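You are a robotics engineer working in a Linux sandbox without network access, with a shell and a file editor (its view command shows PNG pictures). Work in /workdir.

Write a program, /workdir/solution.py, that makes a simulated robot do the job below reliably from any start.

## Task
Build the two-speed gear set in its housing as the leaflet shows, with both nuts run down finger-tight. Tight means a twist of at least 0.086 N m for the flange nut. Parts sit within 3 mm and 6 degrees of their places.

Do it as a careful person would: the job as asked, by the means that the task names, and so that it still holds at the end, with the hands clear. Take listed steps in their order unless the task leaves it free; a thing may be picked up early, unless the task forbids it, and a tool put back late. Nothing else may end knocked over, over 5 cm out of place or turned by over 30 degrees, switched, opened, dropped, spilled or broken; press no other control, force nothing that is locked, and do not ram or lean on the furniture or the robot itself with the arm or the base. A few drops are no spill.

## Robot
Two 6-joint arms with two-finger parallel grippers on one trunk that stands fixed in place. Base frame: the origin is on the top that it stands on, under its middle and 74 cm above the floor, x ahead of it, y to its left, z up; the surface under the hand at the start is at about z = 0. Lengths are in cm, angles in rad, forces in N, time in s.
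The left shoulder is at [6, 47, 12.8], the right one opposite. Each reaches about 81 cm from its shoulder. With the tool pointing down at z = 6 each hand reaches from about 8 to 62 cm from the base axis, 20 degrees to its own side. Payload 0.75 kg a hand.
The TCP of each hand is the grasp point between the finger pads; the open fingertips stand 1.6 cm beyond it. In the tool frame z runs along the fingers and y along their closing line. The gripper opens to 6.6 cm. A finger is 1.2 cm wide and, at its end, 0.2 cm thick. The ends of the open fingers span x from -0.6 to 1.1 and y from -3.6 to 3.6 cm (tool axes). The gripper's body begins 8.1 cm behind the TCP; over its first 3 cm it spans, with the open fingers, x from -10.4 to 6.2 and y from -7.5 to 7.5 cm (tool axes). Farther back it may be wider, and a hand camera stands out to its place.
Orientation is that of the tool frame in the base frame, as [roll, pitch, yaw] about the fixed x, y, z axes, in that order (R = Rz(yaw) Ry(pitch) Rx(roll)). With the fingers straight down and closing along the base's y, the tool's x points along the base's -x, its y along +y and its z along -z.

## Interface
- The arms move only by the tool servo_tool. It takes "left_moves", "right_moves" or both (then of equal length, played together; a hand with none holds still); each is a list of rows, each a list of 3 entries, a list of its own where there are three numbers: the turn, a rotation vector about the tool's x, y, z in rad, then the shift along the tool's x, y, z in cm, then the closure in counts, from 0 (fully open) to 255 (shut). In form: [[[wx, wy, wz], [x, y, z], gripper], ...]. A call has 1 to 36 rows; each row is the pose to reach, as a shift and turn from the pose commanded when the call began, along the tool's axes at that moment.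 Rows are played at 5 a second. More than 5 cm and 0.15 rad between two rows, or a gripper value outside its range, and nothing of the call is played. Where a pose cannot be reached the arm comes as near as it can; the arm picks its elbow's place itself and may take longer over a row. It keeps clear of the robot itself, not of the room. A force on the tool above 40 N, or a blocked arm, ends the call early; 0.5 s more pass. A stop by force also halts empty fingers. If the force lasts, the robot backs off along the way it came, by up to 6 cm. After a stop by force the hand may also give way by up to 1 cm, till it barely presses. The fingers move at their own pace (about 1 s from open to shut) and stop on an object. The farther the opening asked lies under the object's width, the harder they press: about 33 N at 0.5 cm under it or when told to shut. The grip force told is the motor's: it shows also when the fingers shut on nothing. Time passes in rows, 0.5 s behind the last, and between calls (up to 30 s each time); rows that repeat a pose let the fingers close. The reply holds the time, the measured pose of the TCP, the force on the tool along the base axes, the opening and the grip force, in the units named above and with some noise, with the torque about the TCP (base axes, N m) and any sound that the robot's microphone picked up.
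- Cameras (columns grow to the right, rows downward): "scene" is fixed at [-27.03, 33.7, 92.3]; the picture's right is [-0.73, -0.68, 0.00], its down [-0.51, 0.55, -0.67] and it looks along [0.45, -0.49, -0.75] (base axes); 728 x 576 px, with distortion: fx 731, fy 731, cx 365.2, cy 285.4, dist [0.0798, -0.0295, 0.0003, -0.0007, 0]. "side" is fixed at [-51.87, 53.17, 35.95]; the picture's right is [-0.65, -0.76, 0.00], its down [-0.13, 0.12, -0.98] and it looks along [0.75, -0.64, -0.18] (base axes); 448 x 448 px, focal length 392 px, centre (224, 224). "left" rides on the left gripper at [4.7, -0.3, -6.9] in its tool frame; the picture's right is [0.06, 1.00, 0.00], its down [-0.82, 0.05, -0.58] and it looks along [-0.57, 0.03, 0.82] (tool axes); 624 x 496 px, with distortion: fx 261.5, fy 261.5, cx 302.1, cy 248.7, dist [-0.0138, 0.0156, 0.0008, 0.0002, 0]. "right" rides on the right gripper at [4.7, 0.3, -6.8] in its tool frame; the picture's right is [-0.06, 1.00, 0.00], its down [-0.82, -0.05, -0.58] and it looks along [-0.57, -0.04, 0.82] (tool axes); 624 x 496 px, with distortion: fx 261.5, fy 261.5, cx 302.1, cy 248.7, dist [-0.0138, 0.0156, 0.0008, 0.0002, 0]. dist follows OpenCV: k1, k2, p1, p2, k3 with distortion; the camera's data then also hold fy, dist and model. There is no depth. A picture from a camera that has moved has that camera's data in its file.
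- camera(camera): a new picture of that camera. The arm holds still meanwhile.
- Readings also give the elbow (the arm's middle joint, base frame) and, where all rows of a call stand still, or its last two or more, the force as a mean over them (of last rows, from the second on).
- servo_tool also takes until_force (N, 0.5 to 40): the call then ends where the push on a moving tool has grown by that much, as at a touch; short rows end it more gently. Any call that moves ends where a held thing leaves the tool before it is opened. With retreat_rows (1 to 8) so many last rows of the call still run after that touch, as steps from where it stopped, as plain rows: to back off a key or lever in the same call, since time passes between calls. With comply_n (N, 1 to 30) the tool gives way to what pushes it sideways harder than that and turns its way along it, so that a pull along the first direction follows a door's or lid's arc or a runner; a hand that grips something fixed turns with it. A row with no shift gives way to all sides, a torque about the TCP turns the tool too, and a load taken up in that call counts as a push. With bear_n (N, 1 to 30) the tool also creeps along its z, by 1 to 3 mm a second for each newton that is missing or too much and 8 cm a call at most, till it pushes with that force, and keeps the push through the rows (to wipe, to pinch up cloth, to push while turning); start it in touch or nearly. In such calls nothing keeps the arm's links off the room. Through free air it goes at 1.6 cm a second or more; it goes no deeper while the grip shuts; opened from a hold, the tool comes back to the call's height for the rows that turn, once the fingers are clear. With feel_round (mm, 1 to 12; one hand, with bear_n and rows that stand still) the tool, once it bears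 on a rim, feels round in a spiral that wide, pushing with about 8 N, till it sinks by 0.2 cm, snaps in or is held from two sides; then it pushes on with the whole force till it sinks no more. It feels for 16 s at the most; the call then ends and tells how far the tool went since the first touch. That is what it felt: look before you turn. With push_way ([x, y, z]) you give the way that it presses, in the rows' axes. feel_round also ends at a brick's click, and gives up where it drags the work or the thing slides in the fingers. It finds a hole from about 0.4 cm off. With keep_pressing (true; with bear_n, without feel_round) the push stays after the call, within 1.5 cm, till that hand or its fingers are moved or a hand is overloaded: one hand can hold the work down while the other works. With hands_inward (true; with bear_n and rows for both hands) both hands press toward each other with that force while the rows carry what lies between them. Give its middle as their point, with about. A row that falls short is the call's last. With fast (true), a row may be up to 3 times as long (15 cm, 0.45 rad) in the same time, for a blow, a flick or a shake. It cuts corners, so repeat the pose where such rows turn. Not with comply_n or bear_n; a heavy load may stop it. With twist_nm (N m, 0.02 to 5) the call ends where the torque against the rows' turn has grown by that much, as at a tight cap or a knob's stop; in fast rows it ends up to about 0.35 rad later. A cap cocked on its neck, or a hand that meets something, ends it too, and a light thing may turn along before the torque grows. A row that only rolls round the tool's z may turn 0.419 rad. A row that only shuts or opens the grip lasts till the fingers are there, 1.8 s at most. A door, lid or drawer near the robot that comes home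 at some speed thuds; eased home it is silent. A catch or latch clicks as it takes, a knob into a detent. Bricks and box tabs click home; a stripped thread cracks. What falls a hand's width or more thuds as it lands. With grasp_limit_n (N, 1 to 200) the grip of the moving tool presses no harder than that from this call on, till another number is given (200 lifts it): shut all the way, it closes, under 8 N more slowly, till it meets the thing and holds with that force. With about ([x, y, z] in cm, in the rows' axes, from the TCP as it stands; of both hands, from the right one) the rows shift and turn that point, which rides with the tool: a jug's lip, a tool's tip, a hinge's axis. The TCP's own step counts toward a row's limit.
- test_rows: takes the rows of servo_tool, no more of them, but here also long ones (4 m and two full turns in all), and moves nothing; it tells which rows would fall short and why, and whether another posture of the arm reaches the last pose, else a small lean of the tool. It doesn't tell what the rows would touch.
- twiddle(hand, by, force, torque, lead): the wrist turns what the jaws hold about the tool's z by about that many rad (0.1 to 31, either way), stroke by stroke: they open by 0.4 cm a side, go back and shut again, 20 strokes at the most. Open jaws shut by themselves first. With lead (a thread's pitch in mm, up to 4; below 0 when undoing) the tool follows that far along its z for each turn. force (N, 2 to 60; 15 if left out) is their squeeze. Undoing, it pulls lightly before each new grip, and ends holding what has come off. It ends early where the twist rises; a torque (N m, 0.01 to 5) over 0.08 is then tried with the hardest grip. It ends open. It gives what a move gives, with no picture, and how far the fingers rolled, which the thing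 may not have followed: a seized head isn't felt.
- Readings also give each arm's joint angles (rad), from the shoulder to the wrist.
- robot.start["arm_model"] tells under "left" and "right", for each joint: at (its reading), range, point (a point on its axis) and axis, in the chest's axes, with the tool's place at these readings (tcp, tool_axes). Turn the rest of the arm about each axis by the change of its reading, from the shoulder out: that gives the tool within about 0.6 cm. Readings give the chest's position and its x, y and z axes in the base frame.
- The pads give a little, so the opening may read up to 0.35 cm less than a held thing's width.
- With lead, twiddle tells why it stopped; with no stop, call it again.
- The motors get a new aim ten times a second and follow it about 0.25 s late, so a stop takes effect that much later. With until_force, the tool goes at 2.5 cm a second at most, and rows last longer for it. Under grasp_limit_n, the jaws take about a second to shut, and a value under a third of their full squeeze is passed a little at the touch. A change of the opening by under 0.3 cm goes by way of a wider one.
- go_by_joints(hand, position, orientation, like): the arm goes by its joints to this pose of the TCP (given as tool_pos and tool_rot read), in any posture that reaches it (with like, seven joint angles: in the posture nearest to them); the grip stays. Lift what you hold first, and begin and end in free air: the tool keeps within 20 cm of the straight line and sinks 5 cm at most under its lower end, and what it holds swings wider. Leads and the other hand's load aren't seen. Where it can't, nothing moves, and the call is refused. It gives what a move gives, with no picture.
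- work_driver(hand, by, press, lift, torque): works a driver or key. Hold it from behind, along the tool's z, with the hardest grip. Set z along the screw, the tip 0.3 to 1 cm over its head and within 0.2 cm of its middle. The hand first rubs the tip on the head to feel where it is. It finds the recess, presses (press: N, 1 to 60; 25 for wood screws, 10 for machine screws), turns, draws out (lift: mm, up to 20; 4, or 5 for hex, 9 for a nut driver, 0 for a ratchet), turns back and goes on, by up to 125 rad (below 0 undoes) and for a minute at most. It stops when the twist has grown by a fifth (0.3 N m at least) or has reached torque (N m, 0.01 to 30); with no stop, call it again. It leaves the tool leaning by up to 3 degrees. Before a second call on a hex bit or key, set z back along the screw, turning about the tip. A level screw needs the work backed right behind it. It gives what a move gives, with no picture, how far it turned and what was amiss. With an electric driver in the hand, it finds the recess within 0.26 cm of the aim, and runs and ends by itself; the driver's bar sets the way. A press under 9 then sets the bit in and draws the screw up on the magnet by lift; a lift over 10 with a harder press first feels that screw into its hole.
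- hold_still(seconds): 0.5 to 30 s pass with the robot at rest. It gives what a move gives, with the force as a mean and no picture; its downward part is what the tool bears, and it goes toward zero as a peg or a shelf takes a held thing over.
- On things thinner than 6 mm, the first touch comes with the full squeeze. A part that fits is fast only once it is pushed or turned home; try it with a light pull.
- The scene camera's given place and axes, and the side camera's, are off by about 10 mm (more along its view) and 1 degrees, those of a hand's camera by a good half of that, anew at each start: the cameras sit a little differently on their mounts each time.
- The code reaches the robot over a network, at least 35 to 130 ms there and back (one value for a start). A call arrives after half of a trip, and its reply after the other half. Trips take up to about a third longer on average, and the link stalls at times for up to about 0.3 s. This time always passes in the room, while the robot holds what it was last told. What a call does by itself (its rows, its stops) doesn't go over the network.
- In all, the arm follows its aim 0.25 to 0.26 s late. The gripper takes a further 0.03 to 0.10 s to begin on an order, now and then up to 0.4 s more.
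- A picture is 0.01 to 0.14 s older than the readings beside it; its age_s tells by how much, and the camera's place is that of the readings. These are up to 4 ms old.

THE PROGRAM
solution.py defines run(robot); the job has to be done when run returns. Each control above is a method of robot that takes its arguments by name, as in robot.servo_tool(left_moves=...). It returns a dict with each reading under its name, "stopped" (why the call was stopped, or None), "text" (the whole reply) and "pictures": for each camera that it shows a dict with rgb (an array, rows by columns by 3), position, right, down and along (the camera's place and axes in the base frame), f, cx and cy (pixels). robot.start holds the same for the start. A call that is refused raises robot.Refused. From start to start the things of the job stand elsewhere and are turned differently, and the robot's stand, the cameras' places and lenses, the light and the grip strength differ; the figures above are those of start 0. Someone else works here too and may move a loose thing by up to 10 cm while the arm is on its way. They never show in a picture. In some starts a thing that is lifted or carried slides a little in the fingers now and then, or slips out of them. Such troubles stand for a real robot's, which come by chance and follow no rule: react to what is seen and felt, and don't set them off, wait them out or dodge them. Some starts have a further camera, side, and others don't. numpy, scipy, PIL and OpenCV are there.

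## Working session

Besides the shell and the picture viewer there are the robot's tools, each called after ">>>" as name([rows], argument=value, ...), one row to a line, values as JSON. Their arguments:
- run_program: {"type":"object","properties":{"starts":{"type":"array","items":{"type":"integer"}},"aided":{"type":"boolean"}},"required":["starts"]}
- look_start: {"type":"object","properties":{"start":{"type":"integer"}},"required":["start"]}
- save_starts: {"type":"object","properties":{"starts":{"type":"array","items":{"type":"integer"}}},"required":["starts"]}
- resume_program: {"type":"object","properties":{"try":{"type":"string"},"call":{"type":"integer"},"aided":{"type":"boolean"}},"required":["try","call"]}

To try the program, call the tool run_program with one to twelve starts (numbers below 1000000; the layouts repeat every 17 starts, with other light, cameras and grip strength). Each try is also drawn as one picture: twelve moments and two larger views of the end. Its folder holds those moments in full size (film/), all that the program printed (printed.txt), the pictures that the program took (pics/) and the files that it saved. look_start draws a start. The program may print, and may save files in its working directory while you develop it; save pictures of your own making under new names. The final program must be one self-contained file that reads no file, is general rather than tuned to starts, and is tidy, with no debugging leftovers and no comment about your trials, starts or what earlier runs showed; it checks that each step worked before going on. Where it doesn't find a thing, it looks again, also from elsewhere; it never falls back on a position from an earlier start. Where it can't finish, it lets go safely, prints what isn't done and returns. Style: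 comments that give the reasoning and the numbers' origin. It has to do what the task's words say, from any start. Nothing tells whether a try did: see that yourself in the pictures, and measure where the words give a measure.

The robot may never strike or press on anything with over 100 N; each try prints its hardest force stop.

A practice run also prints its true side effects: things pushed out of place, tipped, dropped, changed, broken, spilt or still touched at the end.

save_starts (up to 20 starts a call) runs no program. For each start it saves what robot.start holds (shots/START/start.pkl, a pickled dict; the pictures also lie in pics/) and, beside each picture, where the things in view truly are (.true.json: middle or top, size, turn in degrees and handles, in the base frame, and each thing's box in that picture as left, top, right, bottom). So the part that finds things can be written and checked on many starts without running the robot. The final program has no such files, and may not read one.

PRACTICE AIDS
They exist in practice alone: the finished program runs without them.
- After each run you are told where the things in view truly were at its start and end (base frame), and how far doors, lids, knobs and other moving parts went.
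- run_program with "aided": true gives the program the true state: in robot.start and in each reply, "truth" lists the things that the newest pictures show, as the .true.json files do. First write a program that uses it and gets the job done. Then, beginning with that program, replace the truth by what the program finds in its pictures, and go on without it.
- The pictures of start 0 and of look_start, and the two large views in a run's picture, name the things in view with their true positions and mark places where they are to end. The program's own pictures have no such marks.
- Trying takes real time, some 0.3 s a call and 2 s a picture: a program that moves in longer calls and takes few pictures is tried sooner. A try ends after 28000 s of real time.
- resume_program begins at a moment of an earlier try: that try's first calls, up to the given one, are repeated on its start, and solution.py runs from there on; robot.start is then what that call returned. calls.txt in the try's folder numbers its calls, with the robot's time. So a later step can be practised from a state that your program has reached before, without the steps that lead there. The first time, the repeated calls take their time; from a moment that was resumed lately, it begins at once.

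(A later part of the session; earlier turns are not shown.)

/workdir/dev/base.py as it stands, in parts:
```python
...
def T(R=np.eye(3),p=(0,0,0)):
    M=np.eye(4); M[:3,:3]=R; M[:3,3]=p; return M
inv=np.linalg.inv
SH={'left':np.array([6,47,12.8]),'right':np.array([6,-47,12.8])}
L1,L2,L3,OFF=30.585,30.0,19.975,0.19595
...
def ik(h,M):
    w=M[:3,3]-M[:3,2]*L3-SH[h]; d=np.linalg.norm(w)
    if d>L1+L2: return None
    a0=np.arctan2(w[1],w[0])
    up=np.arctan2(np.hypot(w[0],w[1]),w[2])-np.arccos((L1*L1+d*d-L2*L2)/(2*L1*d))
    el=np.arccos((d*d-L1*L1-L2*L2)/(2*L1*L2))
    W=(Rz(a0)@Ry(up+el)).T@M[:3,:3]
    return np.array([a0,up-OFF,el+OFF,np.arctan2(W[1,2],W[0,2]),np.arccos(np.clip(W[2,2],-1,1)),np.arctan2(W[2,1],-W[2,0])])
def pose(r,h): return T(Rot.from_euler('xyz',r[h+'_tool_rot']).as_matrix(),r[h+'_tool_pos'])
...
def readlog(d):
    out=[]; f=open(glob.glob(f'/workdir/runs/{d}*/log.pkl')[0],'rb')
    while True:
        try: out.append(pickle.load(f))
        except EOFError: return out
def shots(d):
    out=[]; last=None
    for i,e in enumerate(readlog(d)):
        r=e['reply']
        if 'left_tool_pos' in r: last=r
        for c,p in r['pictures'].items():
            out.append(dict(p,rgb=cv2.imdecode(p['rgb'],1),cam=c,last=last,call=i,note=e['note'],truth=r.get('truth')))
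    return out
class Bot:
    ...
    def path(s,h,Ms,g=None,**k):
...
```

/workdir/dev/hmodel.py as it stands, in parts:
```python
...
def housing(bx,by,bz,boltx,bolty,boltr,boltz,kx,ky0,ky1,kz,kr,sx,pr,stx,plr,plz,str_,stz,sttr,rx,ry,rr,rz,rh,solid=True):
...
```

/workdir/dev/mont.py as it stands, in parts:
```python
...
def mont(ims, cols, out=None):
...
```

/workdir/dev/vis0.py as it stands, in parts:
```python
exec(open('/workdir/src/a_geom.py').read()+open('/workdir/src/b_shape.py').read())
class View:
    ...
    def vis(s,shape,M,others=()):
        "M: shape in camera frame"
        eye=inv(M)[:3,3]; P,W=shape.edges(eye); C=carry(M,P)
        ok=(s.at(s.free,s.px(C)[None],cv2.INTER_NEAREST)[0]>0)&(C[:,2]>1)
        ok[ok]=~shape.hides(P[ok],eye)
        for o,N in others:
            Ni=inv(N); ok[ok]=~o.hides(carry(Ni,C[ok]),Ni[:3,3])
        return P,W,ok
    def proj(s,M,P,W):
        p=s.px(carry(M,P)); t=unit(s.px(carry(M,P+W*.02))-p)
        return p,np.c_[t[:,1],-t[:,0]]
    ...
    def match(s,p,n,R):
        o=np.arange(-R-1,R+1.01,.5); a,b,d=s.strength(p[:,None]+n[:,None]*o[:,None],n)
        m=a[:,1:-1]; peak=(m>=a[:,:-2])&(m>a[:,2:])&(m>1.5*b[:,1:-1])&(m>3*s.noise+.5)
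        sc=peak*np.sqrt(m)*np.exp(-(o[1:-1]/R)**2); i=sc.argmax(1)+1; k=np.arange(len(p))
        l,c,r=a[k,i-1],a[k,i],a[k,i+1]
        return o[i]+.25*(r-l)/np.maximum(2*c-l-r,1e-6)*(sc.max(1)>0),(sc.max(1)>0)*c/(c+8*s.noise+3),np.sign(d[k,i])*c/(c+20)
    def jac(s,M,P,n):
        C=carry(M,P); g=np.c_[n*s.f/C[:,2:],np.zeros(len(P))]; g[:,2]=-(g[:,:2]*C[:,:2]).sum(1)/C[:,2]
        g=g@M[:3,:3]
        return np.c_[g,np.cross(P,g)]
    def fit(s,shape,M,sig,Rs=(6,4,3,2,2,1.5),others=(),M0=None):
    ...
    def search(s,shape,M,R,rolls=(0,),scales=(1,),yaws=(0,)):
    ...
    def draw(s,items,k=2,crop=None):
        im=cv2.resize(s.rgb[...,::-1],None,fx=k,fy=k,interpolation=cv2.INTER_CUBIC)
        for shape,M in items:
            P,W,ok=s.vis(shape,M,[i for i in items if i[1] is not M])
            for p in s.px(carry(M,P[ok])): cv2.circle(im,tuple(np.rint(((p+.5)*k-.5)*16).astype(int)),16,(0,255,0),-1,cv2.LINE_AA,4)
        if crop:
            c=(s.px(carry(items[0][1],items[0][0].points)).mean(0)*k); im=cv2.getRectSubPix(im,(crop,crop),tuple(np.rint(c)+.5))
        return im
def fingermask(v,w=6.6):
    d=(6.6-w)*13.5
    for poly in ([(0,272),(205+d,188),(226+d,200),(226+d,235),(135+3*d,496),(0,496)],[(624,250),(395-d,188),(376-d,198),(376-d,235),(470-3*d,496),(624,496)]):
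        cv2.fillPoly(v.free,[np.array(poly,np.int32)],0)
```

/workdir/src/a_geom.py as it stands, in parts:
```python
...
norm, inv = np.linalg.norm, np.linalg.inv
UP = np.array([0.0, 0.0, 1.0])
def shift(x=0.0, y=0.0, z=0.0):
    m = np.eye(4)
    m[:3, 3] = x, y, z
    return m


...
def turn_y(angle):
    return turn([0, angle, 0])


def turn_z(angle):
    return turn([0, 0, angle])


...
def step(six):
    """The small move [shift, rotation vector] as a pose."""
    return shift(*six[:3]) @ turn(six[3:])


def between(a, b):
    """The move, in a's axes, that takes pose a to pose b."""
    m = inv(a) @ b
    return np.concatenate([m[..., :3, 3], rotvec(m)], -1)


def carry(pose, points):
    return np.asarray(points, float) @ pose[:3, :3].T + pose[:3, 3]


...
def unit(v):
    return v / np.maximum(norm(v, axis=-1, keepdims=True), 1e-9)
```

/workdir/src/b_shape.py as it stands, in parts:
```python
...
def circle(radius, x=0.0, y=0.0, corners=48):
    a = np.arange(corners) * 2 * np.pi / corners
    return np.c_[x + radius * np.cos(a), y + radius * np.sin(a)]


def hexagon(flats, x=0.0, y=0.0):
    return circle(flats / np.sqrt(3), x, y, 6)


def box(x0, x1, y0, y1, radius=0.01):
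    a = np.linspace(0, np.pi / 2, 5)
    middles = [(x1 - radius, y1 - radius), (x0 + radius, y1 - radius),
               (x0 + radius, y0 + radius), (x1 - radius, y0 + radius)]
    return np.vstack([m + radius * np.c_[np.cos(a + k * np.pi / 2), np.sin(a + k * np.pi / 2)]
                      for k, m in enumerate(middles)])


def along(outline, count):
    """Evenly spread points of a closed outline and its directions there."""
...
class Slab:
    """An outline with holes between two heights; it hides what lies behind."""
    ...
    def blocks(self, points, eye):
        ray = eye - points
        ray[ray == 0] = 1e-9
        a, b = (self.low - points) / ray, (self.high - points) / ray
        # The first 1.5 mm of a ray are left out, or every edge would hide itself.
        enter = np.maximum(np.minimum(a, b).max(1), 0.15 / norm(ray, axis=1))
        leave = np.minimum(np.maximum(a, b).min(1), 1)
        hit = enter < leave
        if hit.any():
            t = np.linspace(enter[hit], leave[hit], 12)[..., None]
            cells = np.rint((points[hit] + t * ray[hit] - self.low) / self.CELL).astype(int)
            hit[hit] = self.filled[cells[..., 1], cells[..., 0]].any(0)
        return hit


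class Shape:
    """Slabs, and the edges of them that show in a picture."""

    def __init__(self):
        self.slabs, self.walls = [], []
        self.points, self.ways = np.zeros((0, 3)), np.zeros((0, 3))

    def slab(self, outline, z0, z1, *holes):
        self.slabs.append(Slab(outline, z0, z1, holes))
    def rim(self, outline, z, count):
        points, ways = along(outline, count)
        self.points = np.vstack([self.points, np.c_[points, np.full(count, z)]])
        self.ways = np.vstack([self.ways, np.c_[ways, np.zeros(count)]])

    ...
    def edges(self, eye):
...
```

View /workdir/v/a.png

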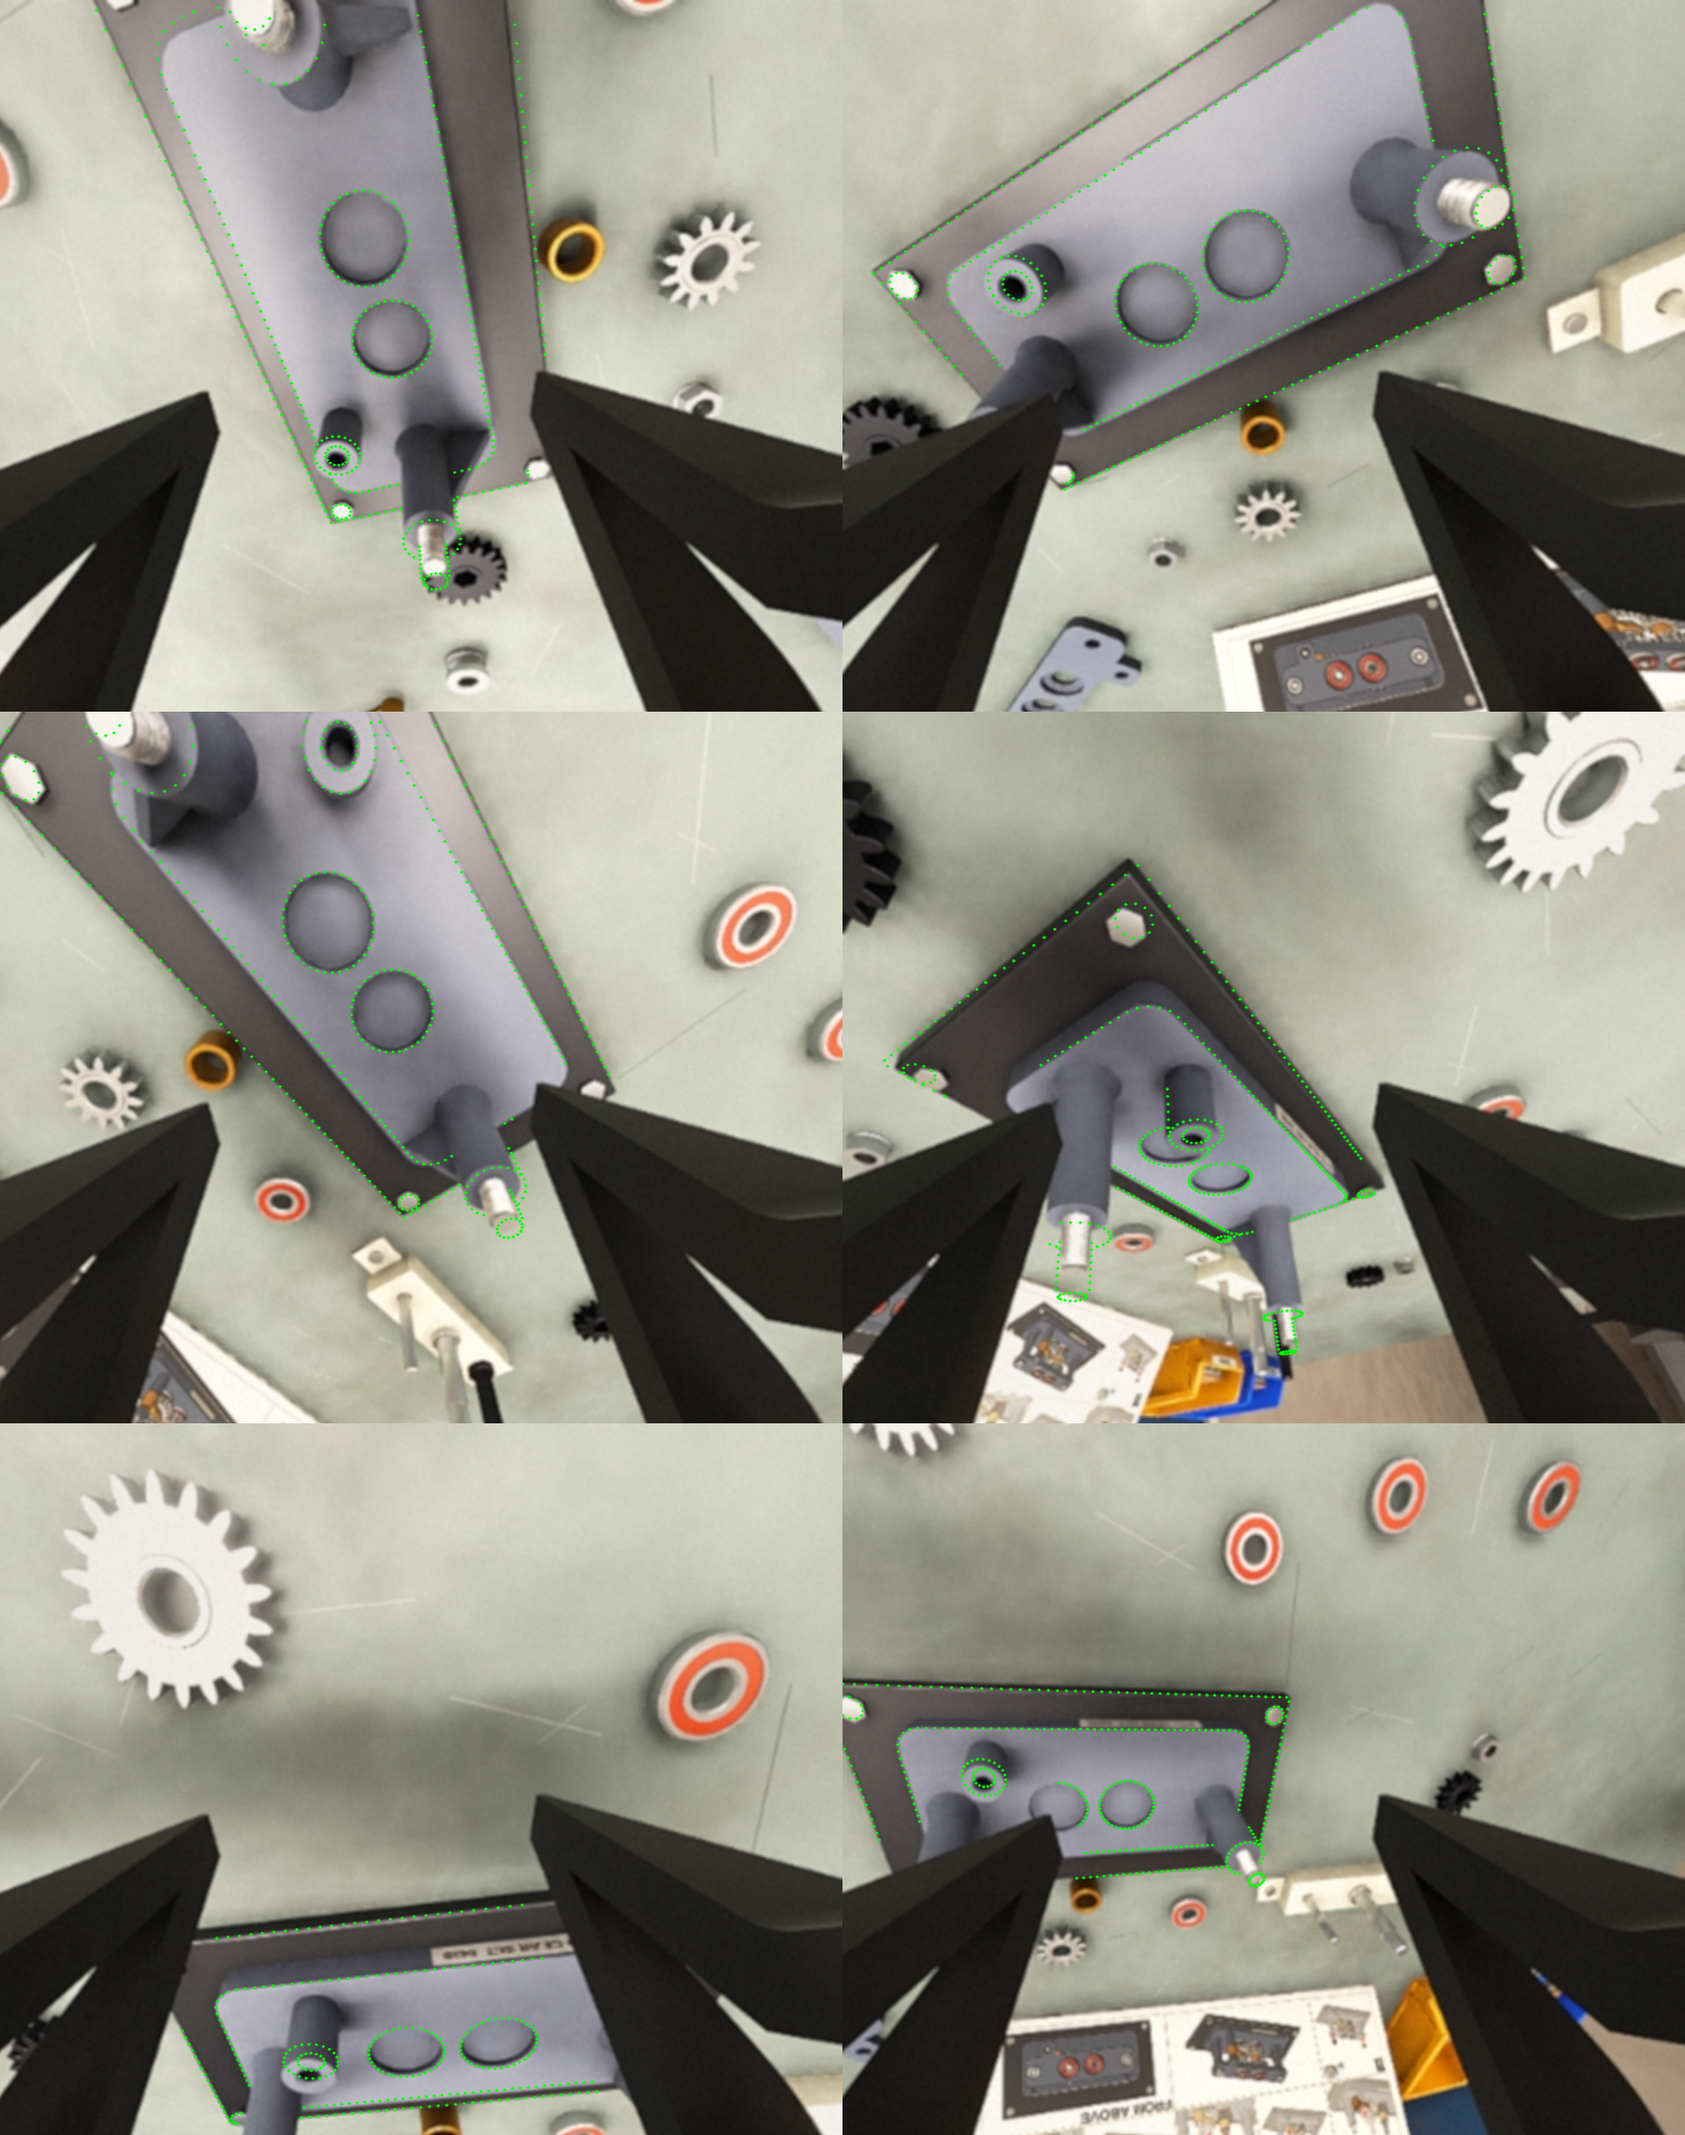

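```bash
cd /workdir; cat > dev/ba.py <<'E'
from vis0 import *
def ba(fn,par,views,Ms,Rs,fixed=(),sig=[1,1,1,.1,.1,.1],M0=None,psig=.3):
    par=dict(par); keys=[k for k in par if k not in fixed]; groups=sorted({v.group for v in views}); K=len(keys); bias=np.zeros(len(groups))
    for R in Rs:
        s=fn(**par); ds=[fn(**dict(par,**{k:par[k]+1e-4}),solid=False) for k in keys]
        data=[]
        for v,M in zip(views,Ms):
            P,W,ok=v.vis(s,M,getattr(v,'others',())); eye=inv(M)[:3,3]; P,W=P[ok],W[ok]
            p,n=v.proj(M,P,W); e,w,sg=v.match(p,n,R); J=v.jac(M,P,n)
            D=np.array([((d.edges(eye)[0][ok]-P)*J[:,:3]).sum(1)/1e-4 for d in ds]).T; D[abs(D)>200]=0
            B=np.zeros((len(P),len(groups))); B[:,groups.index(v.group)]=sg
            data.append((e-B@bias,w,J,np.c_[D,B]))
        x=np.zeros(K+len(groups)); d=[np.zeros(6) for _ in views]; L=np.diag(1/np.array(sig)**2)
        pr=[L@between(M,m) for M,m in zip(Ms,M0 or Ms)]
        for _ in range(5):
            A=np.eye(len(x))/psig**2; b=np.zeros(len(x)); keep=[]
            for (e,w,J,D),dd,pp in zip(data,d,pr):
                ww=w/(1+((e-J@dd-D@x)/(.3*R))**2)*4
                Hi=inv(J.T@(J*ww[:,None])+L); C=D.T@(J*ww[:,None]); g=J.T@(ww*e)+pp
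                A+=D.T@(D*ww[:,None])-C@Hi@C.T; b+=D.T@(ww*e)-C@Hi@g; keep.append((Hi,C,g))
            x=np.linalg.solve(A,b); d=[Hi@(g-C.T@x) for Hi,C,g in keep]
        for i,k in enumerate(keys): par[k]+=x[i]
        bias+=x[K:]
        Ms=[M@step(dd) for M,dd in zip(Ms,d)]
    res=[(e-J@dd-D@x) for (e,w,J,D),dd in zip(data,d)]
    q=np.array([np.mean((abs(r)<.7)&(dt[1]>0)) for r,dt in zip(res,data)])
    print('med',np.median(abs(np.concatenate(res))).round(3),'bias',bias,'q',np.percentile(q,[0,10,50,100]))
    print(','.join(f'{k}={v:.3f}' for k,v in par.items()))
    return par,Ms,q
E
cat > t.py <<'E'
import sys; sys.path.insert(0,'/workdir/dev')
from base import *; from mont import mont; from hmodel import *; from ba import ba
HP.update(plz=8.4,stz=10.2,plr=1.0,rz=5.3)
Hs=housing(**HP); Hw=shift(31.2,.5)@turn_z(-np.pi/2)
V=[];Ms=[]
for run in ('004_start5','004_start22'):
  for s in shots(run):
    if s['note'].get('what')!='housing': continue
    v=View(s); fingermask(v); M=inv(v.pose)@Hw; v.group=run+s['cam']; v.s=s
    M1=v.search(Hs,M,40,(-.1,-.05,0,.05,.1),(.95,1,1.05))
    M2,q,H=v.fit(Hs,M1,[1,1,1,.1,.1,.1],Rs=(10,8,6,6,4,4,3))
    V.append(v); Ms.append(M2)
par,Ms,q=ba(housing,HP,V,Ms,(8,6,5,4,3,3,2,2,1.5),fixed=('stx','bz'))
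def h2(hx,hy,ha,ro,ri,solid=True,**k):
    s=housing(solid=solid,**k); N=inv(shift(hx,hy)@turn_z(-np.pi/2+ha/10))
    for c in [[17.1,8.7,1],[13.1,26.2,1],[14.1,16.4,1],[42.3,7.3,1]]:
        c=carry(N,c); s.rim(circle(ro,*c[:2]),1,24); s.rim(circle(ri,*c[:2]),1,16)
    return s
par,Ms,q=ba(h2,dict(par,hx=31.2,hy=.5,ha=0,ro=1.38,ri=.9),V,Ms,(12,10,8,6,5,4,3),fixed=list(par)+['ro','ri'])
par,Ms,q=ba(h2,par,V,Ms,(3,2,2,1.5,1.5))
pickle.dump((par,[(v.group,v.s['last'],v.s['note'],v.pose,M,qq,v.s['call']) for v,M,qq in zip(V,Ms,q)]),open('dev/ba1.pkl','wb'))
mont([V[i].draw([(h2(**par),Ms[i])])[:700,300:1100] for i in (21,29,40,68)],2,'v/a.png')
E
time python3 t.py
```

```text
med 0.191 bias [-0.174 -0.243 -0.042 -0.165] q [0.543 0.761 0.905 0.975]
bx=12.490,by=6.603,bz=1.000,boltx=11.406,bolty=5.507,boltr=0.564,boltz=1.448,kx=9.593,ky0=-4.971,ky1=3.593,kz=2.398,kr=1.189,sx=2.068,pr=1.692,stx=7.800,plr=1.048,plz=8.555,str_=0.475,stz=10.520,sttr=0.397,rx=5.473,ry=-3.406,rr=0.961,rz=5.551,rh=0.425
med 0.255 bias [-0.11  -0.186  0.006 -0.094] q [0.416 0.664 0.819 0.976]
bx=12.490,by=6.603,bz=1.000,boltx=11.406,bolty=5.507,boltr=0.564,boltz=1.448,kx=9.593,ky0=-4.971,ky1=3.593,kz=2.398,kr=1.189,sx=2.068,pr=1.692,stx=7.800,plr=1.048,plz=8.555,str_=0.475,stz=10.520,sttr=0.397,rx=5.473,ry=-3.406,rr=0.961,rz=5.551,rh=0.425,hx=31.125,hy=0.252,ha=-0.031,ro=1.380,ri=0.900
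med 0.22 bias [-0.211 -0.286 -0.076 -0.215] q [0.52  0.705 0.852 0.964]
bx=12.548,by=6.635,bz=1.064,boltx=11.462,bolty=5.534,boltr=0.564,boltz=1.506,kx=9.637,ky0=-4.993,ky1=3.608,kz=2.460,kr=1.192,sx=2.079,pr=1.703,stx=7.839,plr=1.053,plz=8.648,str_=0.477,stz=10.621,sttr=0.397,rx=5.502,ry=-3.423,rr=0.966,rz=5.628,rh=0.431,hx=31.118,hy=0.210,ha=-0.047,ro=1.277,ri=0.952
real	0m44.073s
user	0m47.983s
sys	0m2.323s
```

View /workdir/v/a.png

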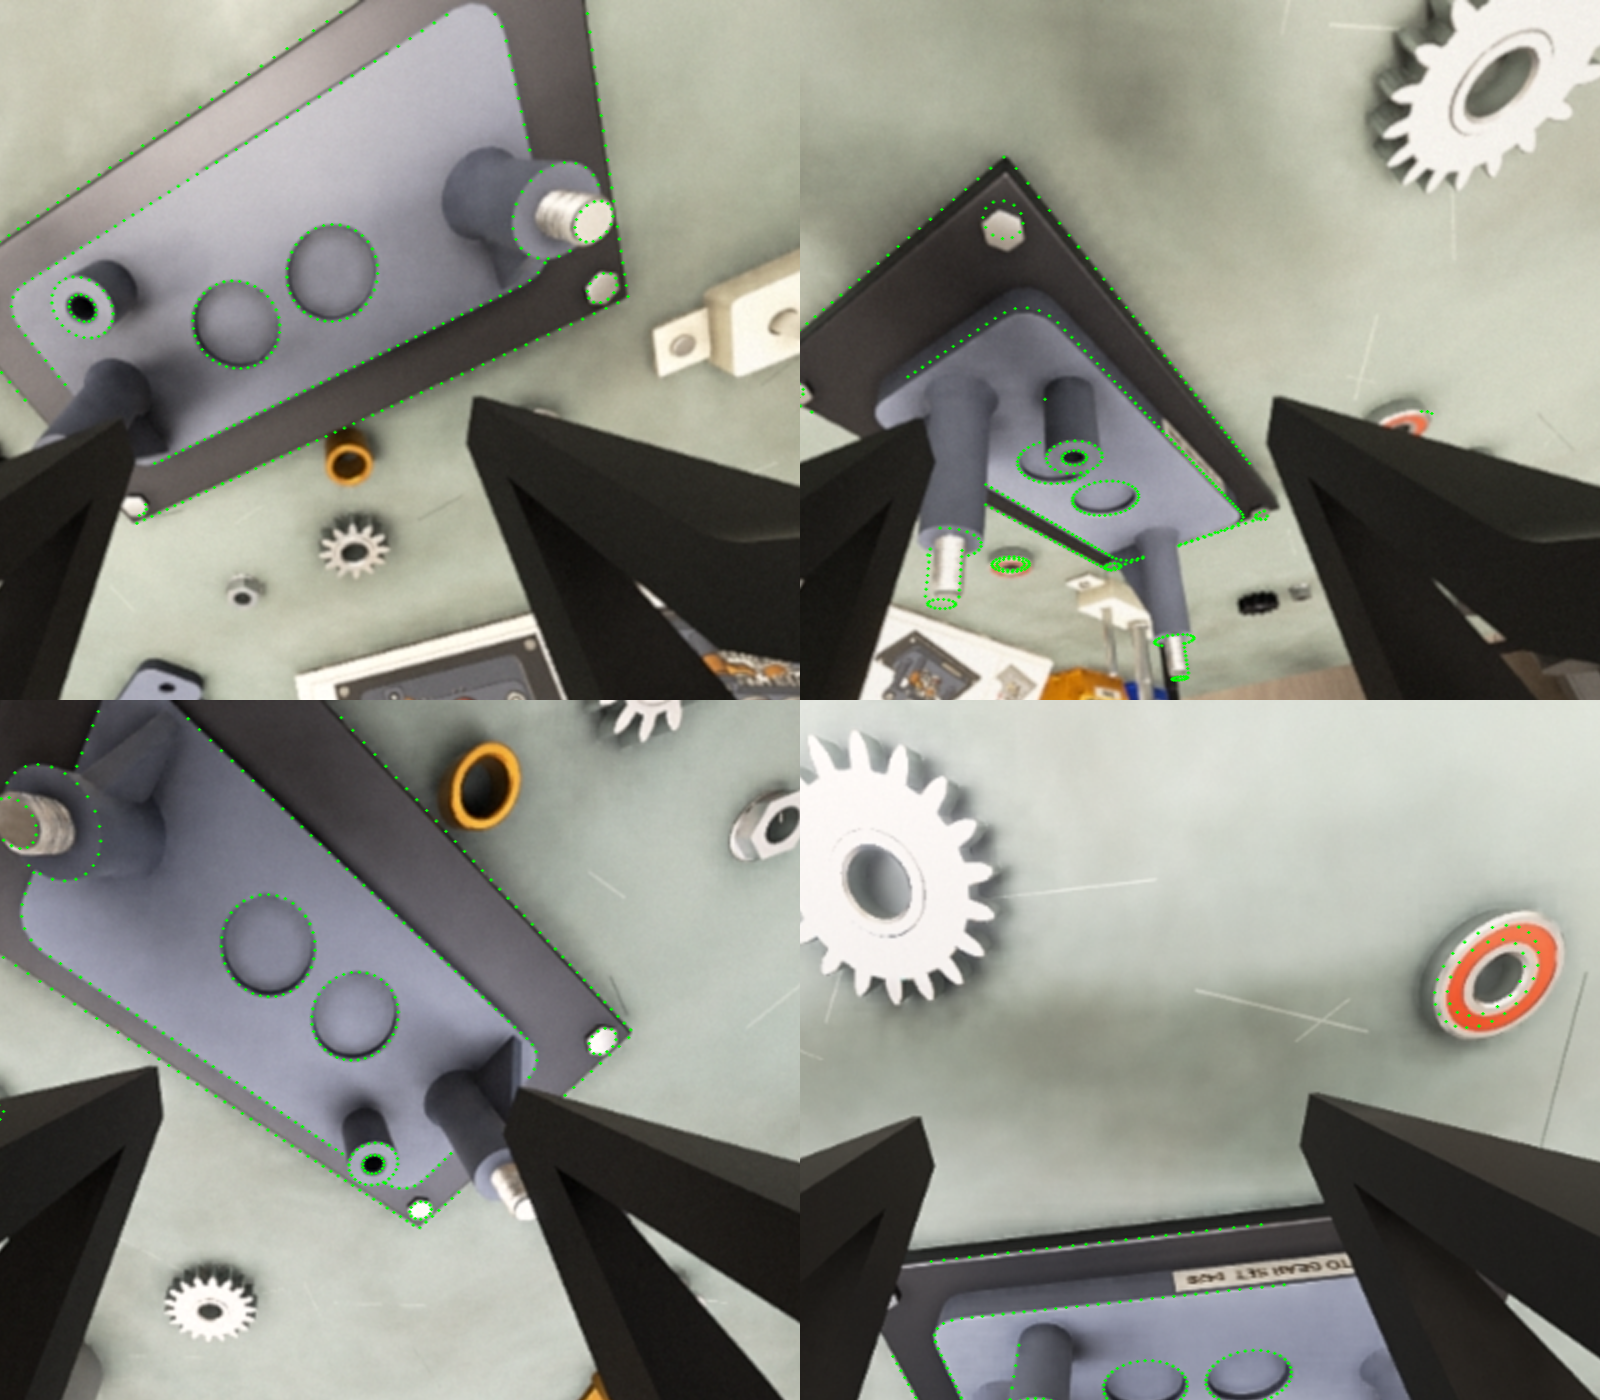

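```bash
cd /workdir; python3 - <<'E'
import re
s=open('src/b_shape.py').read()
s=s[:s.index('class Shape:')]+'''NEAR, FAR, ROUND = 1, -1, 0


class Shape:
    """Slabs, and the edges of them that show in a picture."""

    def __init__(self):
        self.slabs, self.walls = [], []
        self.points, self.ways, self.sides = np.zeros((0, 3)), np.zeros((0, 3)), np.zeros(0)

    def slab(self, outline, z0, z1, *holes):
        self.slabs.append(Slab(outline, z0, z1, holes))

    def rim(self, outline, z, count, side=ROUND, keep=None):
        """A level edge with the material on its left; side: which half of it shows well."""
        points, ways = along(outline, count)
        if keep:
            points, ways = points[keep(*points.T)], ways[keep(*points.T)]
        self.points = np.vstack([self.points, np.insert(points, 2, z, 1)])
        self.ways = np.vstack([self.ways, np.insert(ways, 2, 0, 1)])
        self.sides = np.r_[self.sides, np.full(len(points), side)]

    def wall(self, outline, z0, z1, count):
        """A convex upright wall: its two outermost lines depend on the viewer."""
        self.walls.append((outline, np.linspace(z0, z1, count + 2)[1:-1]))

    def edges(self, eye):
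        """Edge points, their directions, their outward normals and which face the right way."""
        points, ways, outs = [self.points], [self.ways], [np.cross(self.ways, UP)]
        facing = ((eye - self.points) * outs[0]).sum(1) * self.sides >= 0
        for outline, heights in self.walls:
            rays = (outline - eye[:2]) @ [1, 1j]
            bearing = np.angle(rays / rays.mean())
            for i in (bearing.argmin(), bearing.argmax()):
                repeat = np.ones((len(heights), 1))
                points.append(np.c_[repeat * outline[i], heights])
                ways.append(repeat * UP)
                outs.append(repeat * np.r_[unit(outline[i] - outline.mean(0)), 0])
                facing = np.r_[facing, np.ones(len(heights), bool)]
        return np.vstack(points), np.vstack(ways), np.vstack(outs), facing

    def hides(self, points, eye):
        return np.any([slab.blocks(points, eye) for slab in self.slabs], 0)


'''
s=s.replace('''        # The first 1.5 mm of a ray are left out, or every edge would hide itself.
        enter = np.maximum(np.minimum(a, b).max(1), 0.15 / norm(ray, axis=1))''','''        # The first millimetre of a ray is left out, or edges would hide themselves.
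        enter = np.maximum(np.minimum(a, b).max(1), 0.1 / norm(ray, axis=1))''')
open('src/b_shape.py','w').write(s)
s=open('dev/vis0.py').read()
s=s.replace("P,W=shape.edges(eye); C=carry(M,P)","P,W,O,F=shape.edges(eye); C=carry(M,P)").replace("&(C[:,2]>1)","&(C[:,2]>1)&F").replace("shape.hides(P[ok],eye)","shape.hides((P+.05*O)[ok],eye)")
open('dev/vis0.py','w').write(s)
E
cat > dev/hmodel.py <<'E'
from vis0 import *
HP=dict(bx=12.4,by=6.5,bx0=12.4,by0=6.5,bz0=0,bz=1.0,boltx=11.4,bolty=5.5,boltr=1.08,boltz=1.45,kx=9.6,ky0=-5,ky1=3.6,kz=2.4,kr=1.2,sx=2.07,pr=1.7,stx=7.8,plr=1.05,plz=8.55,str_=.48,stz=10.5,sttr=.4,rx=5.47,ry=-3.4,rr=.96,rz=5.55,rh=.425)
def housing(bx,by,bx0,by0,bz0,bz,boltx,bolty,boltr,boltz,kx,ky0,ky1,kz,kr,sx,pr,stx,plr,plz,str_,stz,sttr,rx,ry,rr,rz,rh,solid=True):
    s=Shape()
    if not solid: s.slab=lambda *a:None
    o=box(-bx,bx,-by,by); s.rim(o,bz,160,FAR)
    o=box(-bx0,bx0,-by0,by0); s.slab(o*.995,bz0,bz); s.rim(o,bz0,160,NEAR)
    o=box(-kx,kx,ky0,ky1,kr); s.slab(o,bz,kz); s.rim(o,kz,140)
    for a in (-1,1):
        for b in (-1,1):
            s.rim(hexagon(boltr)[::-1,::-1]+[a*boltx,b*bolty],boltz,12,FAR)
            s.rim(hexagon(boltr)[::-1,::-1]+[a*boltx,b*bolty],bz,12,NEAR)
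        s.rim(circle(pr,a*sx),kz,36)
        o=circle(plr,a*stx); s.slab(o,kz,plz); s.rim(o,plz,24); s.wall(o,plz-2.5,plz,6)
        o=circle(str_,a*stx); s.slab(o,plz,stz); s.rim(circle(sttr,a*stx),stz,16,FAR); s.rim(o,plz,16,NEAR); s.wall(o,plz,stz,8)
    o=circle(rr,rx,ry); s.slab(o,kz,rz); s.rim(o,rz,24); s.wall(o,kz,rz,6); s.rim(circle(rh,rx,ry),rz,16)
    return s
E
cat > dev/kin.py <<'E'
from vis0 import *
from base import SH,L1,L2,L3,OFF,ik,pose,joints,fk,Rz,Ry
from scipy.optimize import least_squares
def chain(h,a):
    F=[shift(*SH[h])@turn_z(a[0])]
    F.append(F[-1]@turn_y(a[1]+OFF))
    F.append(F[-1]@shift(z=L1)@turn_y(a[2]-OFF))
    F.append(F[-1]@shift(z=20)@turn_z(a[3]))
    F.append(F[-1]@shift(z=10)@turn_y(a[4]))
    F.append(F[-1]@turn_z(a[5]))
    return F,F[-1]@shift(z=L3)
AX=[2,1,1,2,1,2]
def torque(h,a):
    F,_=chain(h,a)
    masses=[(1,.93,[-1.2,0,20.7]),(2,.4,[0,0,10.5]),(3,.45,[0,0,5]),(4,.15,[0,0,4.7]),(5,.75,[-1,0,11])]
    return np.array([sum(np.cross(carry(F[k],c)-F[j][:3,3],[0,0,-.0981*m])@F[j][:3,AX[j]] for k,m,c in masses if k>=j) for j in range(6)])
E
cat > t2.py <<'E'
import sys; sys.path.insert(0,'/workdir/dev')
from base import *; from kin import *
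par,D=pickle.load(open('dev/ba1.pkl','rb'))
Hw=shift(par['hx'],par['hy'])@turn_z(-np.pi/2+par['ha']/10)
pred=[]
for g in dict.fromkeys(d[0] for d in D):
    h='left' if 'left' in g else 'right'; E=[d for d in D if d[0]==g]
    A=[ik(h,pose(d[1],h)) for d in E]; tau=np.array([torque(h,a) for a in A])
    X=inv(pose(E[0][1],h))@E[0][3]; X=X@step(np.mean([between(X,inv(pose(d[1],h))@d[3]) for d in E],0))
    A=np.array([ik(h,d[3]@inv(X)) for d in E])
    C=[Hw@inv(d[4]) for d in E]
    def cams(x): return [chain(h,a+x[:6]+x[6:12]*t)[1]@X@step(x[12:18]) for a,t in zip(A,tau)]
    Z=shift(z=15)
    def res(x): return np.array([between(m@Z,c@Z) for m,c in zip(cams(x),C)])
    def f(x): return np.r_[(res(x)/[.05,.05,.05,.003,.003,.003]).ravel(),x[:6]/.05,x[6:12]/.05,x[12:15]/.5,x[15:18]/.01]
    x=least_squares(f,np.zeros(18),loss='soft_l1').x
    print(g,x[:6],x[6:12],x[12:]); r=res(x); print(np.median(abs(r),0))
    if g=='004_start5right': print(np.c_[r*[10,10,10,1000,1000,1000],[d[5] for d in E],tau].round(1))
    pred+=[inv(c)@Hw for c in cams(x)]
pickle.dump(pred,open('dev/pred.pkl','wb'))
E
python3 t2.py | grep -A1 004
cat > t.py <<'E'
import sys; sys.path.insert(0,'/workdir/dev')
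from base import *; from mont import mont; from hmodel import *; from ba import ba
V=[];Ms=pickle.load(open('dev/pred.pkl','rb'))
for run in ('004_start5','004_start22'):
  for s in shots(run):
    if s['note'].get('what')!='housing': continue
    v=View(s); fingermask(v); v.group=run+s['cam']; v.s=s; V.append(v)
par,Ms,q=ba(housing,HP,V,Ms,(6,5,4,3,3,2,2,1.5),fixed=('stx','bz0'))
def h2(hx,hy,ha,ro,ri,rz_,solid=True,**k):
    s=housing(solid=solid,**k); N=inv(shift(hx,hy)@turn_z(-np.pi/2+ha/10))
    for c in [[17.1,8.7,1],[13.1,26.2,1],[14.1,16.4,1],[42.3,7.3,1]]:
        c=carry(N,c); s.rim(circle(ro,*c[:2]),rz_,24); s.rim(circle(ri,*c[:2]),rz_,16)
    return s
par,Ms,q=ba(h2,dict(par,hx=31.1,hy=.3,ha=0,ro=1.4,ri=.88,rz_=1),V,Ms,(5,4,3,3,3,2),fixed=list(par)+['ro','ri'])
pickle.dump((par,[(v.group,v.s['last'],v.s['note'],v.pose,M,qq,v.s['call']) for v,M,qq in zip(V,Ms,q)]),open('dev/ba1.pkl','wb'))
par,Ms,q=ba(h2,par,V,Ms,(3,2,2,1.5,1.5),fixed=['bz0'])
E
python3 t.py; python3 t2.py
```

```text
004_start5left [-0.011 -0.027  0.017  0.011 -0.024  0.061] [-0.     0.001 -0.002  0.018  0.004 -0.006] [ 0.305 -0.405  0.921 -0.004  0.006  0.005]
[0.018 0.022 0.023 0.001 0.001 0.   ]
004_start5right [-0.01   0.001  0.015  0.035 -0.014  0.078] [ 0.    -0.    -0.003 -0.002  0.004  0.009] [ 0.098 -0.032 -0.787 -0.008  0.005  0.006]
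[0.02  0.027 0.014 0.002 0.001 0.001]
--
004_start22left [-0.01  -0.031  0.026  0.011 -0.025  0.06 ] [-0.     0.002 -0.004  0.022  0.009 -0.015] [-0.683  0.362 -0.217 -0.002  0.006  0.008]
[0.023 0.035 0.021 0.002 0.001 0.001]
004_start22right [-0.01  -0.001  0.019  0.034 -0.013  0.082] [-0.    -0.    -0.004 -0.005  0.003  0.007] [-0.136 -0.11   0.217 -0.001 -0.002  0.001]
[0.026 0.02  0.019 0.001 0.001 0.001]
med 0.211 bias [-0.114 -0.168  0.024 -0.095] q [0.664 0.751 0.85  0.919]
bx=12.506,by=6.608,bx0=12.485,by0=6.569,bz0=0.000,bz=0.873,boltx=11.499,bolty=5.540,boltr=0.922,boltz=1.381,kx=9.602,ky0=-4.976,ky1=3.601,kz=2.286,kr=1.192,sx=2.070,pr=1.690,stx=7.800,plr=1.051,plz=8.468,str_=0.482,stz=10.408,sttr=0.407,rx=5.480,ry=-3.406,rr=0.969,rz=5.443,rh=0.422
med 0.251 bias [-0.112 -0.156  0.034 -0.074] q [0.636 0.683 0.798 0.912]
bx=12.506,by=6.608,bx0=12.485,by0=6.569,bz0=0.000,bz=0.873,boltx=11.499,bolty=5.540,boltr=0.922,boltz=1.381,kx=9.602,ky0=-4.976,ky1=3.601,kz=2.286,kr=1.192,sx=2.070,pr=1.690,stx=7.800,plr=1.051,plz=8.468,str_=0.482,stz=10.408,sttr=0.407,rx=5.480,ry=-3.406,rr=0.969,rz=5.443,rh=0.422,hx=31.051,hy=0.073,ha=-0.015,ro=1.400,ri=0.880,rz_=0.686
med 0.238 bias [-0.093 -0.147  0.043 -0.075] q [0.632 0.692 0.798 0.91 ]
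bx=12.566,by=6.640,bx0=12.560,by0=6.602,bz0=0.000,bz=0.859,boltx=11.552,bolty=5.565,boltr=0.928,boltz=1.377,kx=9.648,ky0=-5.001,ky1=3.617,kz=2.286,kr=1.199,sx=2.080,pr=1.697,stx=7.839,plr=1.057,plz=8.491,str_=0.485,stz=10.443,sttr=0.408,rx=5.504,ry=-3.422,rr=0.974,rz=5.458,rh=0.423,hx=31.031,hy=0.010,ha=-0.030,ro=1.404,ri=0.845,rz_=0.705
004_start5left [-0.013 -0.021  0.     0.011 -0.026  0.055] [-0.     0.001  0.002  0.021  0.002  0.001] [ 0.289 -0.454  1.051 -0.004  0.006  0.005]
[0.031 0.017 0.024 0.001 0.001 0.001]
004_start5right [-0.01  -0.015  0.024  0.036 -0.016  0.074] [-0.     0.001 -0.003  0.01   0.011  0.008] [ 0.089 -0.144 -0.541 -0.008  0.005  0.006]
[0.012 0.016 0.023 0.001 0.002 0.001]
[[ 0.   0.1  0.2 -1.2  2.3  0.8  0.8  0.   9.6  4.1  0.  -0.1  0. ]
 [-0.1  0.1 -0.   0.7  2.1 -0.4  0.8  0.   9.6  4.1  0.1 -0.   0. ]
 [-0.1  0.2  0.  -0.6  1.6 -0.2  0.9  0.   9.7  4.1  0.1  0.  -0. ]
 [ 0.   0.  -0.4 -0.9  0.7  0.4  0.9  0.   9.8  4.2  0.1  0.1 -0. ]
 [ 0.  -0.1 -0.4 -0.3 -0.3 -0.1  0.8  0.   9.8  4.2  0.   0.1 -0. ]
 [-0.   0.  -0.   0.5  1.3 -0.7  0.8  0.   9.8  4.2 -0.   0.1 -0. ]
 [-0.2 -0.1 -0.2 -0.4  0.9 -0.6  0.8  0.   9.7  4.1 -0.1  0.   0. ]
 [ 0.  -0.1  0.1 -0.5 -1.3 -0.5  0.8  0.   9.7  4.1 -0.1 -0.   0. ]
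 [ 0.1 -0.1  0.1 -1.2 -1.6 -1.5  0.8  0.   9.6  4.1 -0.  -0.1  0. ]
 [ 0.1  0.3  1.   2.5 -0.5 -0.6  0.8  0.   6.   4.4 -0.1  0.3 -0. ]
 [ 0.   0.2 -0.   2.  -5.1 -0.5  0.7  0.   5.2  4.2  0.   0.4 -0. ]
 [ 0.4 -0.3  0.4  1.  -8.4  0.7  0.8  0.   8.1  4.   0.1  0.  -0. ]
 [-0.3  0.4  1.4 -2.6 -5.7  1.1  0.6  0.   7.9  4.   0.1  0.3  0. ]
 [ 0.5 -0.9  0.  -0.6  1.  -0.3  0.7  0.   7.7  4.4  0.1  0.3  0. ]
 [-0.5 -0.5 -0.4 -4.2 -0.6 -0.6  0.7  0.   8.8  4.6  0.   0.4 -0. ]
 [-0.1  0.2 -0.2 -2.3  4.   1.3  0.9  0.   8.8  4.5  0.1  0.3  0. ]
 [-0.  -0.2  0.6  2.1  6.   1.6  0.8  0.   8.7  4.4  0.   0.3  0. ]
 [-0.5 -0.1 -0.7  2.6  0.6  1.1  0.8  0.   6.9  4.1  0.1 -0.  -0. ]
 [ 1.3  0.5 -0.6  2.4 -2.6 -0.6  0.8  0.   5.2  4.2 -0.   0.1  0. ]]
004_start22left [-0.013 -0.023  0.005  0.012 -0.026  0.055] [-0.     0.001  0.001  0.025  0.005 -0.005] [-0.703  0.325 -0.108 -0.002  0.006  0.009]
[0.033 0.022 0.028 0.001 0.001 0.001]
004_start22right [-0.01  -0.016  0.025  0.034 -0.015  0.079] [-0.     0.001 -0.003  0.008  0.01   0.011] [-0.138 -0.233  0.475 -0.001 -0.002  0.001]
[0.016 0.019 0.027 0.001 0.001 0.001]
```

```bash
cd /workdir; cat > t.py <<'E'
import sys; sys.path.insert(0,'/workdir/dev')
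from base import *; from kin import *
for run in ('004_start5','004_start22'):
  L=readlog(run)
  for h in SH:
    E=[e for e in L if e['name']=='servo_tool' and h+'_moves' in e['args']]
    M0=pose(L[0]['reply'],h)
    Q=np.array([ik(h,pose(e['reply'],h)) for e in E]); tau=np.array([torque(h,a) for a in Q])
    def prev(e):
        r=e['args'][h+'_moves']; 
        st=lambda r:step(np.r_[r[1],r[0]])
        return e['note']['cmd']@inv(st(r[-1]))@(st(r[-3]) if len(r)>2 else np.eye(4))
    D=np.array([ik(h,e['note']['cmd'])-ik(h,prev(e)) for e in E])
    def err(x):
        W=M0@step(x[:6])@inv(M0)
        return np.array([ik(h,W@e['note']['cmd']) for e in E])-Q
    def f(x): return np.r_[((err(x)-np.sign(D)*x[6:12]-tau*x[12:18])*(abs(D)>.02)).ravel()/.002,x[12:]/.1]
    x=least_squares(f,np.zeros(18),loss='soft_l1').x
    print(run,h,x[:6],x[6:12]*1000,x[12:]*1000, (M0@step(x[:6]))[:3,2])
    if run=='004_start5' and h=='right': print(np.c_[D*1000,err(x)*1000,[e['reply'][h+'_force'] for e in E]].round(0).astype(int)[:45])
E
python3 t.py
```

```text
004_start5 left [ 0.069  0.06  -0.889  0.019 -0.015 -0.001] [  4.416  10.389  10.761 -30.739   3.054   7.241] [ -0.     -2.385  -2.373  -0.    -19.46    9.667] [ 0.001 -0.001 -1.   ]
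004_start5 right [ 0.016 -0.065 -0.784 -0.017 -0.014  0.   ] [ 5.964 10.946  9.592  0.     4.15   8.81 ] [  0.     -1.94   -3.127   0.      3.701 -33.315] [ 0.002  0.003 -1.   ]
[[-313  -59   67    3  -12 -311  -11  -10   -8    7    2  -17    5    0    3]
 [  69  299 -453    0  154  333    4   -9  -17    0    0   12   -6  -12   -4]
 [   0    0    0    0    0 -233    4   -9  -17    1    3   -6   -1   -5    0]
 [   0    0    0    0    0 -280    4  -12  -10    1   -5   -8   -6  -13   -3]
 [   0    0    0    0    0 -280    3  -10  -23    0   10  -13    4    5    2]
 [   0    0    0    0    0 -233    3  -13   -9    2   -6   -4   -6  -12   -4]
 [   0    0    0    0    0 -233    3  -13  -15    2    5  -10    3    5    2]
 [   0    0    0    0    0 -280    2  -13  -16    0    3   -9    2    4    2]
 [   0    0    0    0    0 -233    2  -14  -17    3    5  -12    0    1    1]
 [   0    0    0    0    0 -233    2  -14  -21    4    8   -7    0   -1    0]
 [  19 -101  101   -5  -54  242    7  -19  -10   -1    3    6    4    6    2]
 [  -8   -5   70    1  -82  248   -5  -18   -6   -4   -2   10    3    6   -1]
 [  27   99 -141   14  113  220    7   -3  -22    1    4   12   -2   -7    0]
 [ -20  -33  155    2 -322   -1   -7  -31    1   -1  -11    2    2    9   -2]
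 [ -15    4 -247    0  243 -120  -10  -22  -25    2   10  -12   -1   -2   -3]
 [ -41   60  -23    2  -67 -283   -5   -4  -22    1   -8   -5   -5   -9   -3]
 [   0    0    0    0    0  273   -5  -10  -13    3   -3    7   -3   -6   -2]
 [   0    0    0    0    0  280   -5   -9  -17    3   -2    4   -1   -5   -2]
 [ -51  -54   48  -13  105 -229   -3  -26   -3   -4    3  -10    4    8    2]
 [   2  -34   39    0   -5 -266    7  -21   -3   -2   -5   -5    4    5    1]
 [ 164  130  -91    0  -39  -20    7    1  -29   -4    6   -4   -1   -7   -2]
 [   0   87  103    0 -190    0    2   -1   -8   -3   -1    3    0    1    3]
 [   0  121 -196    0   75    0    2   -2  -26   -3    8    1   -2   -6    1]
 [   0  -26   42    0  -15 -267    3  -30    1   -3   -5   -7    1    8   -2]
 [   0  -19  -47    0   65  267    4  -24  -22    1    5    8    1    0   -3]
 [-290 -154  110    0   45 -117  -11   -7   -3    3    3   -8    2    3    2]
 [   0  143  142    0 -285    0   -5    6   -1    4   -8   -2   -1    0    2]
 [   0  150 -131    0  -19    0   -6    2  -20    4    2   -3   -4   -2   -1]
 [   0  -35   28    0    7 -267   -1   -7   -3    5    3  -14    4    2   -1]
 [   0  -25  -58    0   82  267   -1   -4  -22   -1    5   12    0    0   -5]
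 [ -25  244 -219    0  -26    5   -7    2  -26    1    2    5   -3   -2   -2]
 [   0  118  112    0 -230    0   -5   -2   -1    1   -4    4    0    0    2]
 [   0  120 -156    0   36    0   -4    0  -19    0    3    4   -5   -3    0]
 [   0  -27   34    0   -7 -267   -3  -13   -7   -1    3   -5    3    3   -2]
 [   0  -25  -49    0   74  267   -4  -16  -18    0    3    8    0    0   -4]
 [ 108  179 -216    0   37  -10    4   -2  -20   -2    2   -2   -4   -5   -1]
 [   0   95  103    0 -198    0    3   -3    0   -1   -7   -1    0    1    4]
 [   0  118 -182    0   64    0    2   -5  -22    0    8   -4   -4   -5    0]
 [   0  -26   39    0  -13 -267    2  -29    3    3   -6   -9    5    6   -2]
 [   0  -21  -46    0   67  267    3  -24  -20    1    4    4    1   -1   -5]
 [ -26  284 -482    0  197    7   -5    3  -40   -2   15    2   -9   -8   -2]
 [   0   38  144    0 -182    0   -5   -8    1   -2   -6    3    0    1    2]
 [   0  225 -424    0  199    0   -4    1  -36   -2   11    3  -11   -9   -2]
 [   0  -41   75    0  -34 -267   -4  -39    0    0   -6   -8    9    9   -1]
 [   0    3  -77    0   73  267   -4  -28  -22    2    2   11   -2   -1   -3]]
004_start22 left [ 0.049  0.05  -0.836  0.021 -0.014 -0.001] [ 4.857 10.483 11.333  0.009  1.916  7.313] [ -0.     -2.139  -1.803  -0.    -34.549  -6.347] [-0.    -0.004 -1.   ]
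004_start22 right [ 0.076 -0.022 -1.052 -0.021 -0.017 -0.003] [ 4.553 11.084  9.18   0.01   4.55   9.22 ] [  0.     -2.657  -2.739   0.    -12.877   6.081] [ 0.003  0.005 -1.   ]
```

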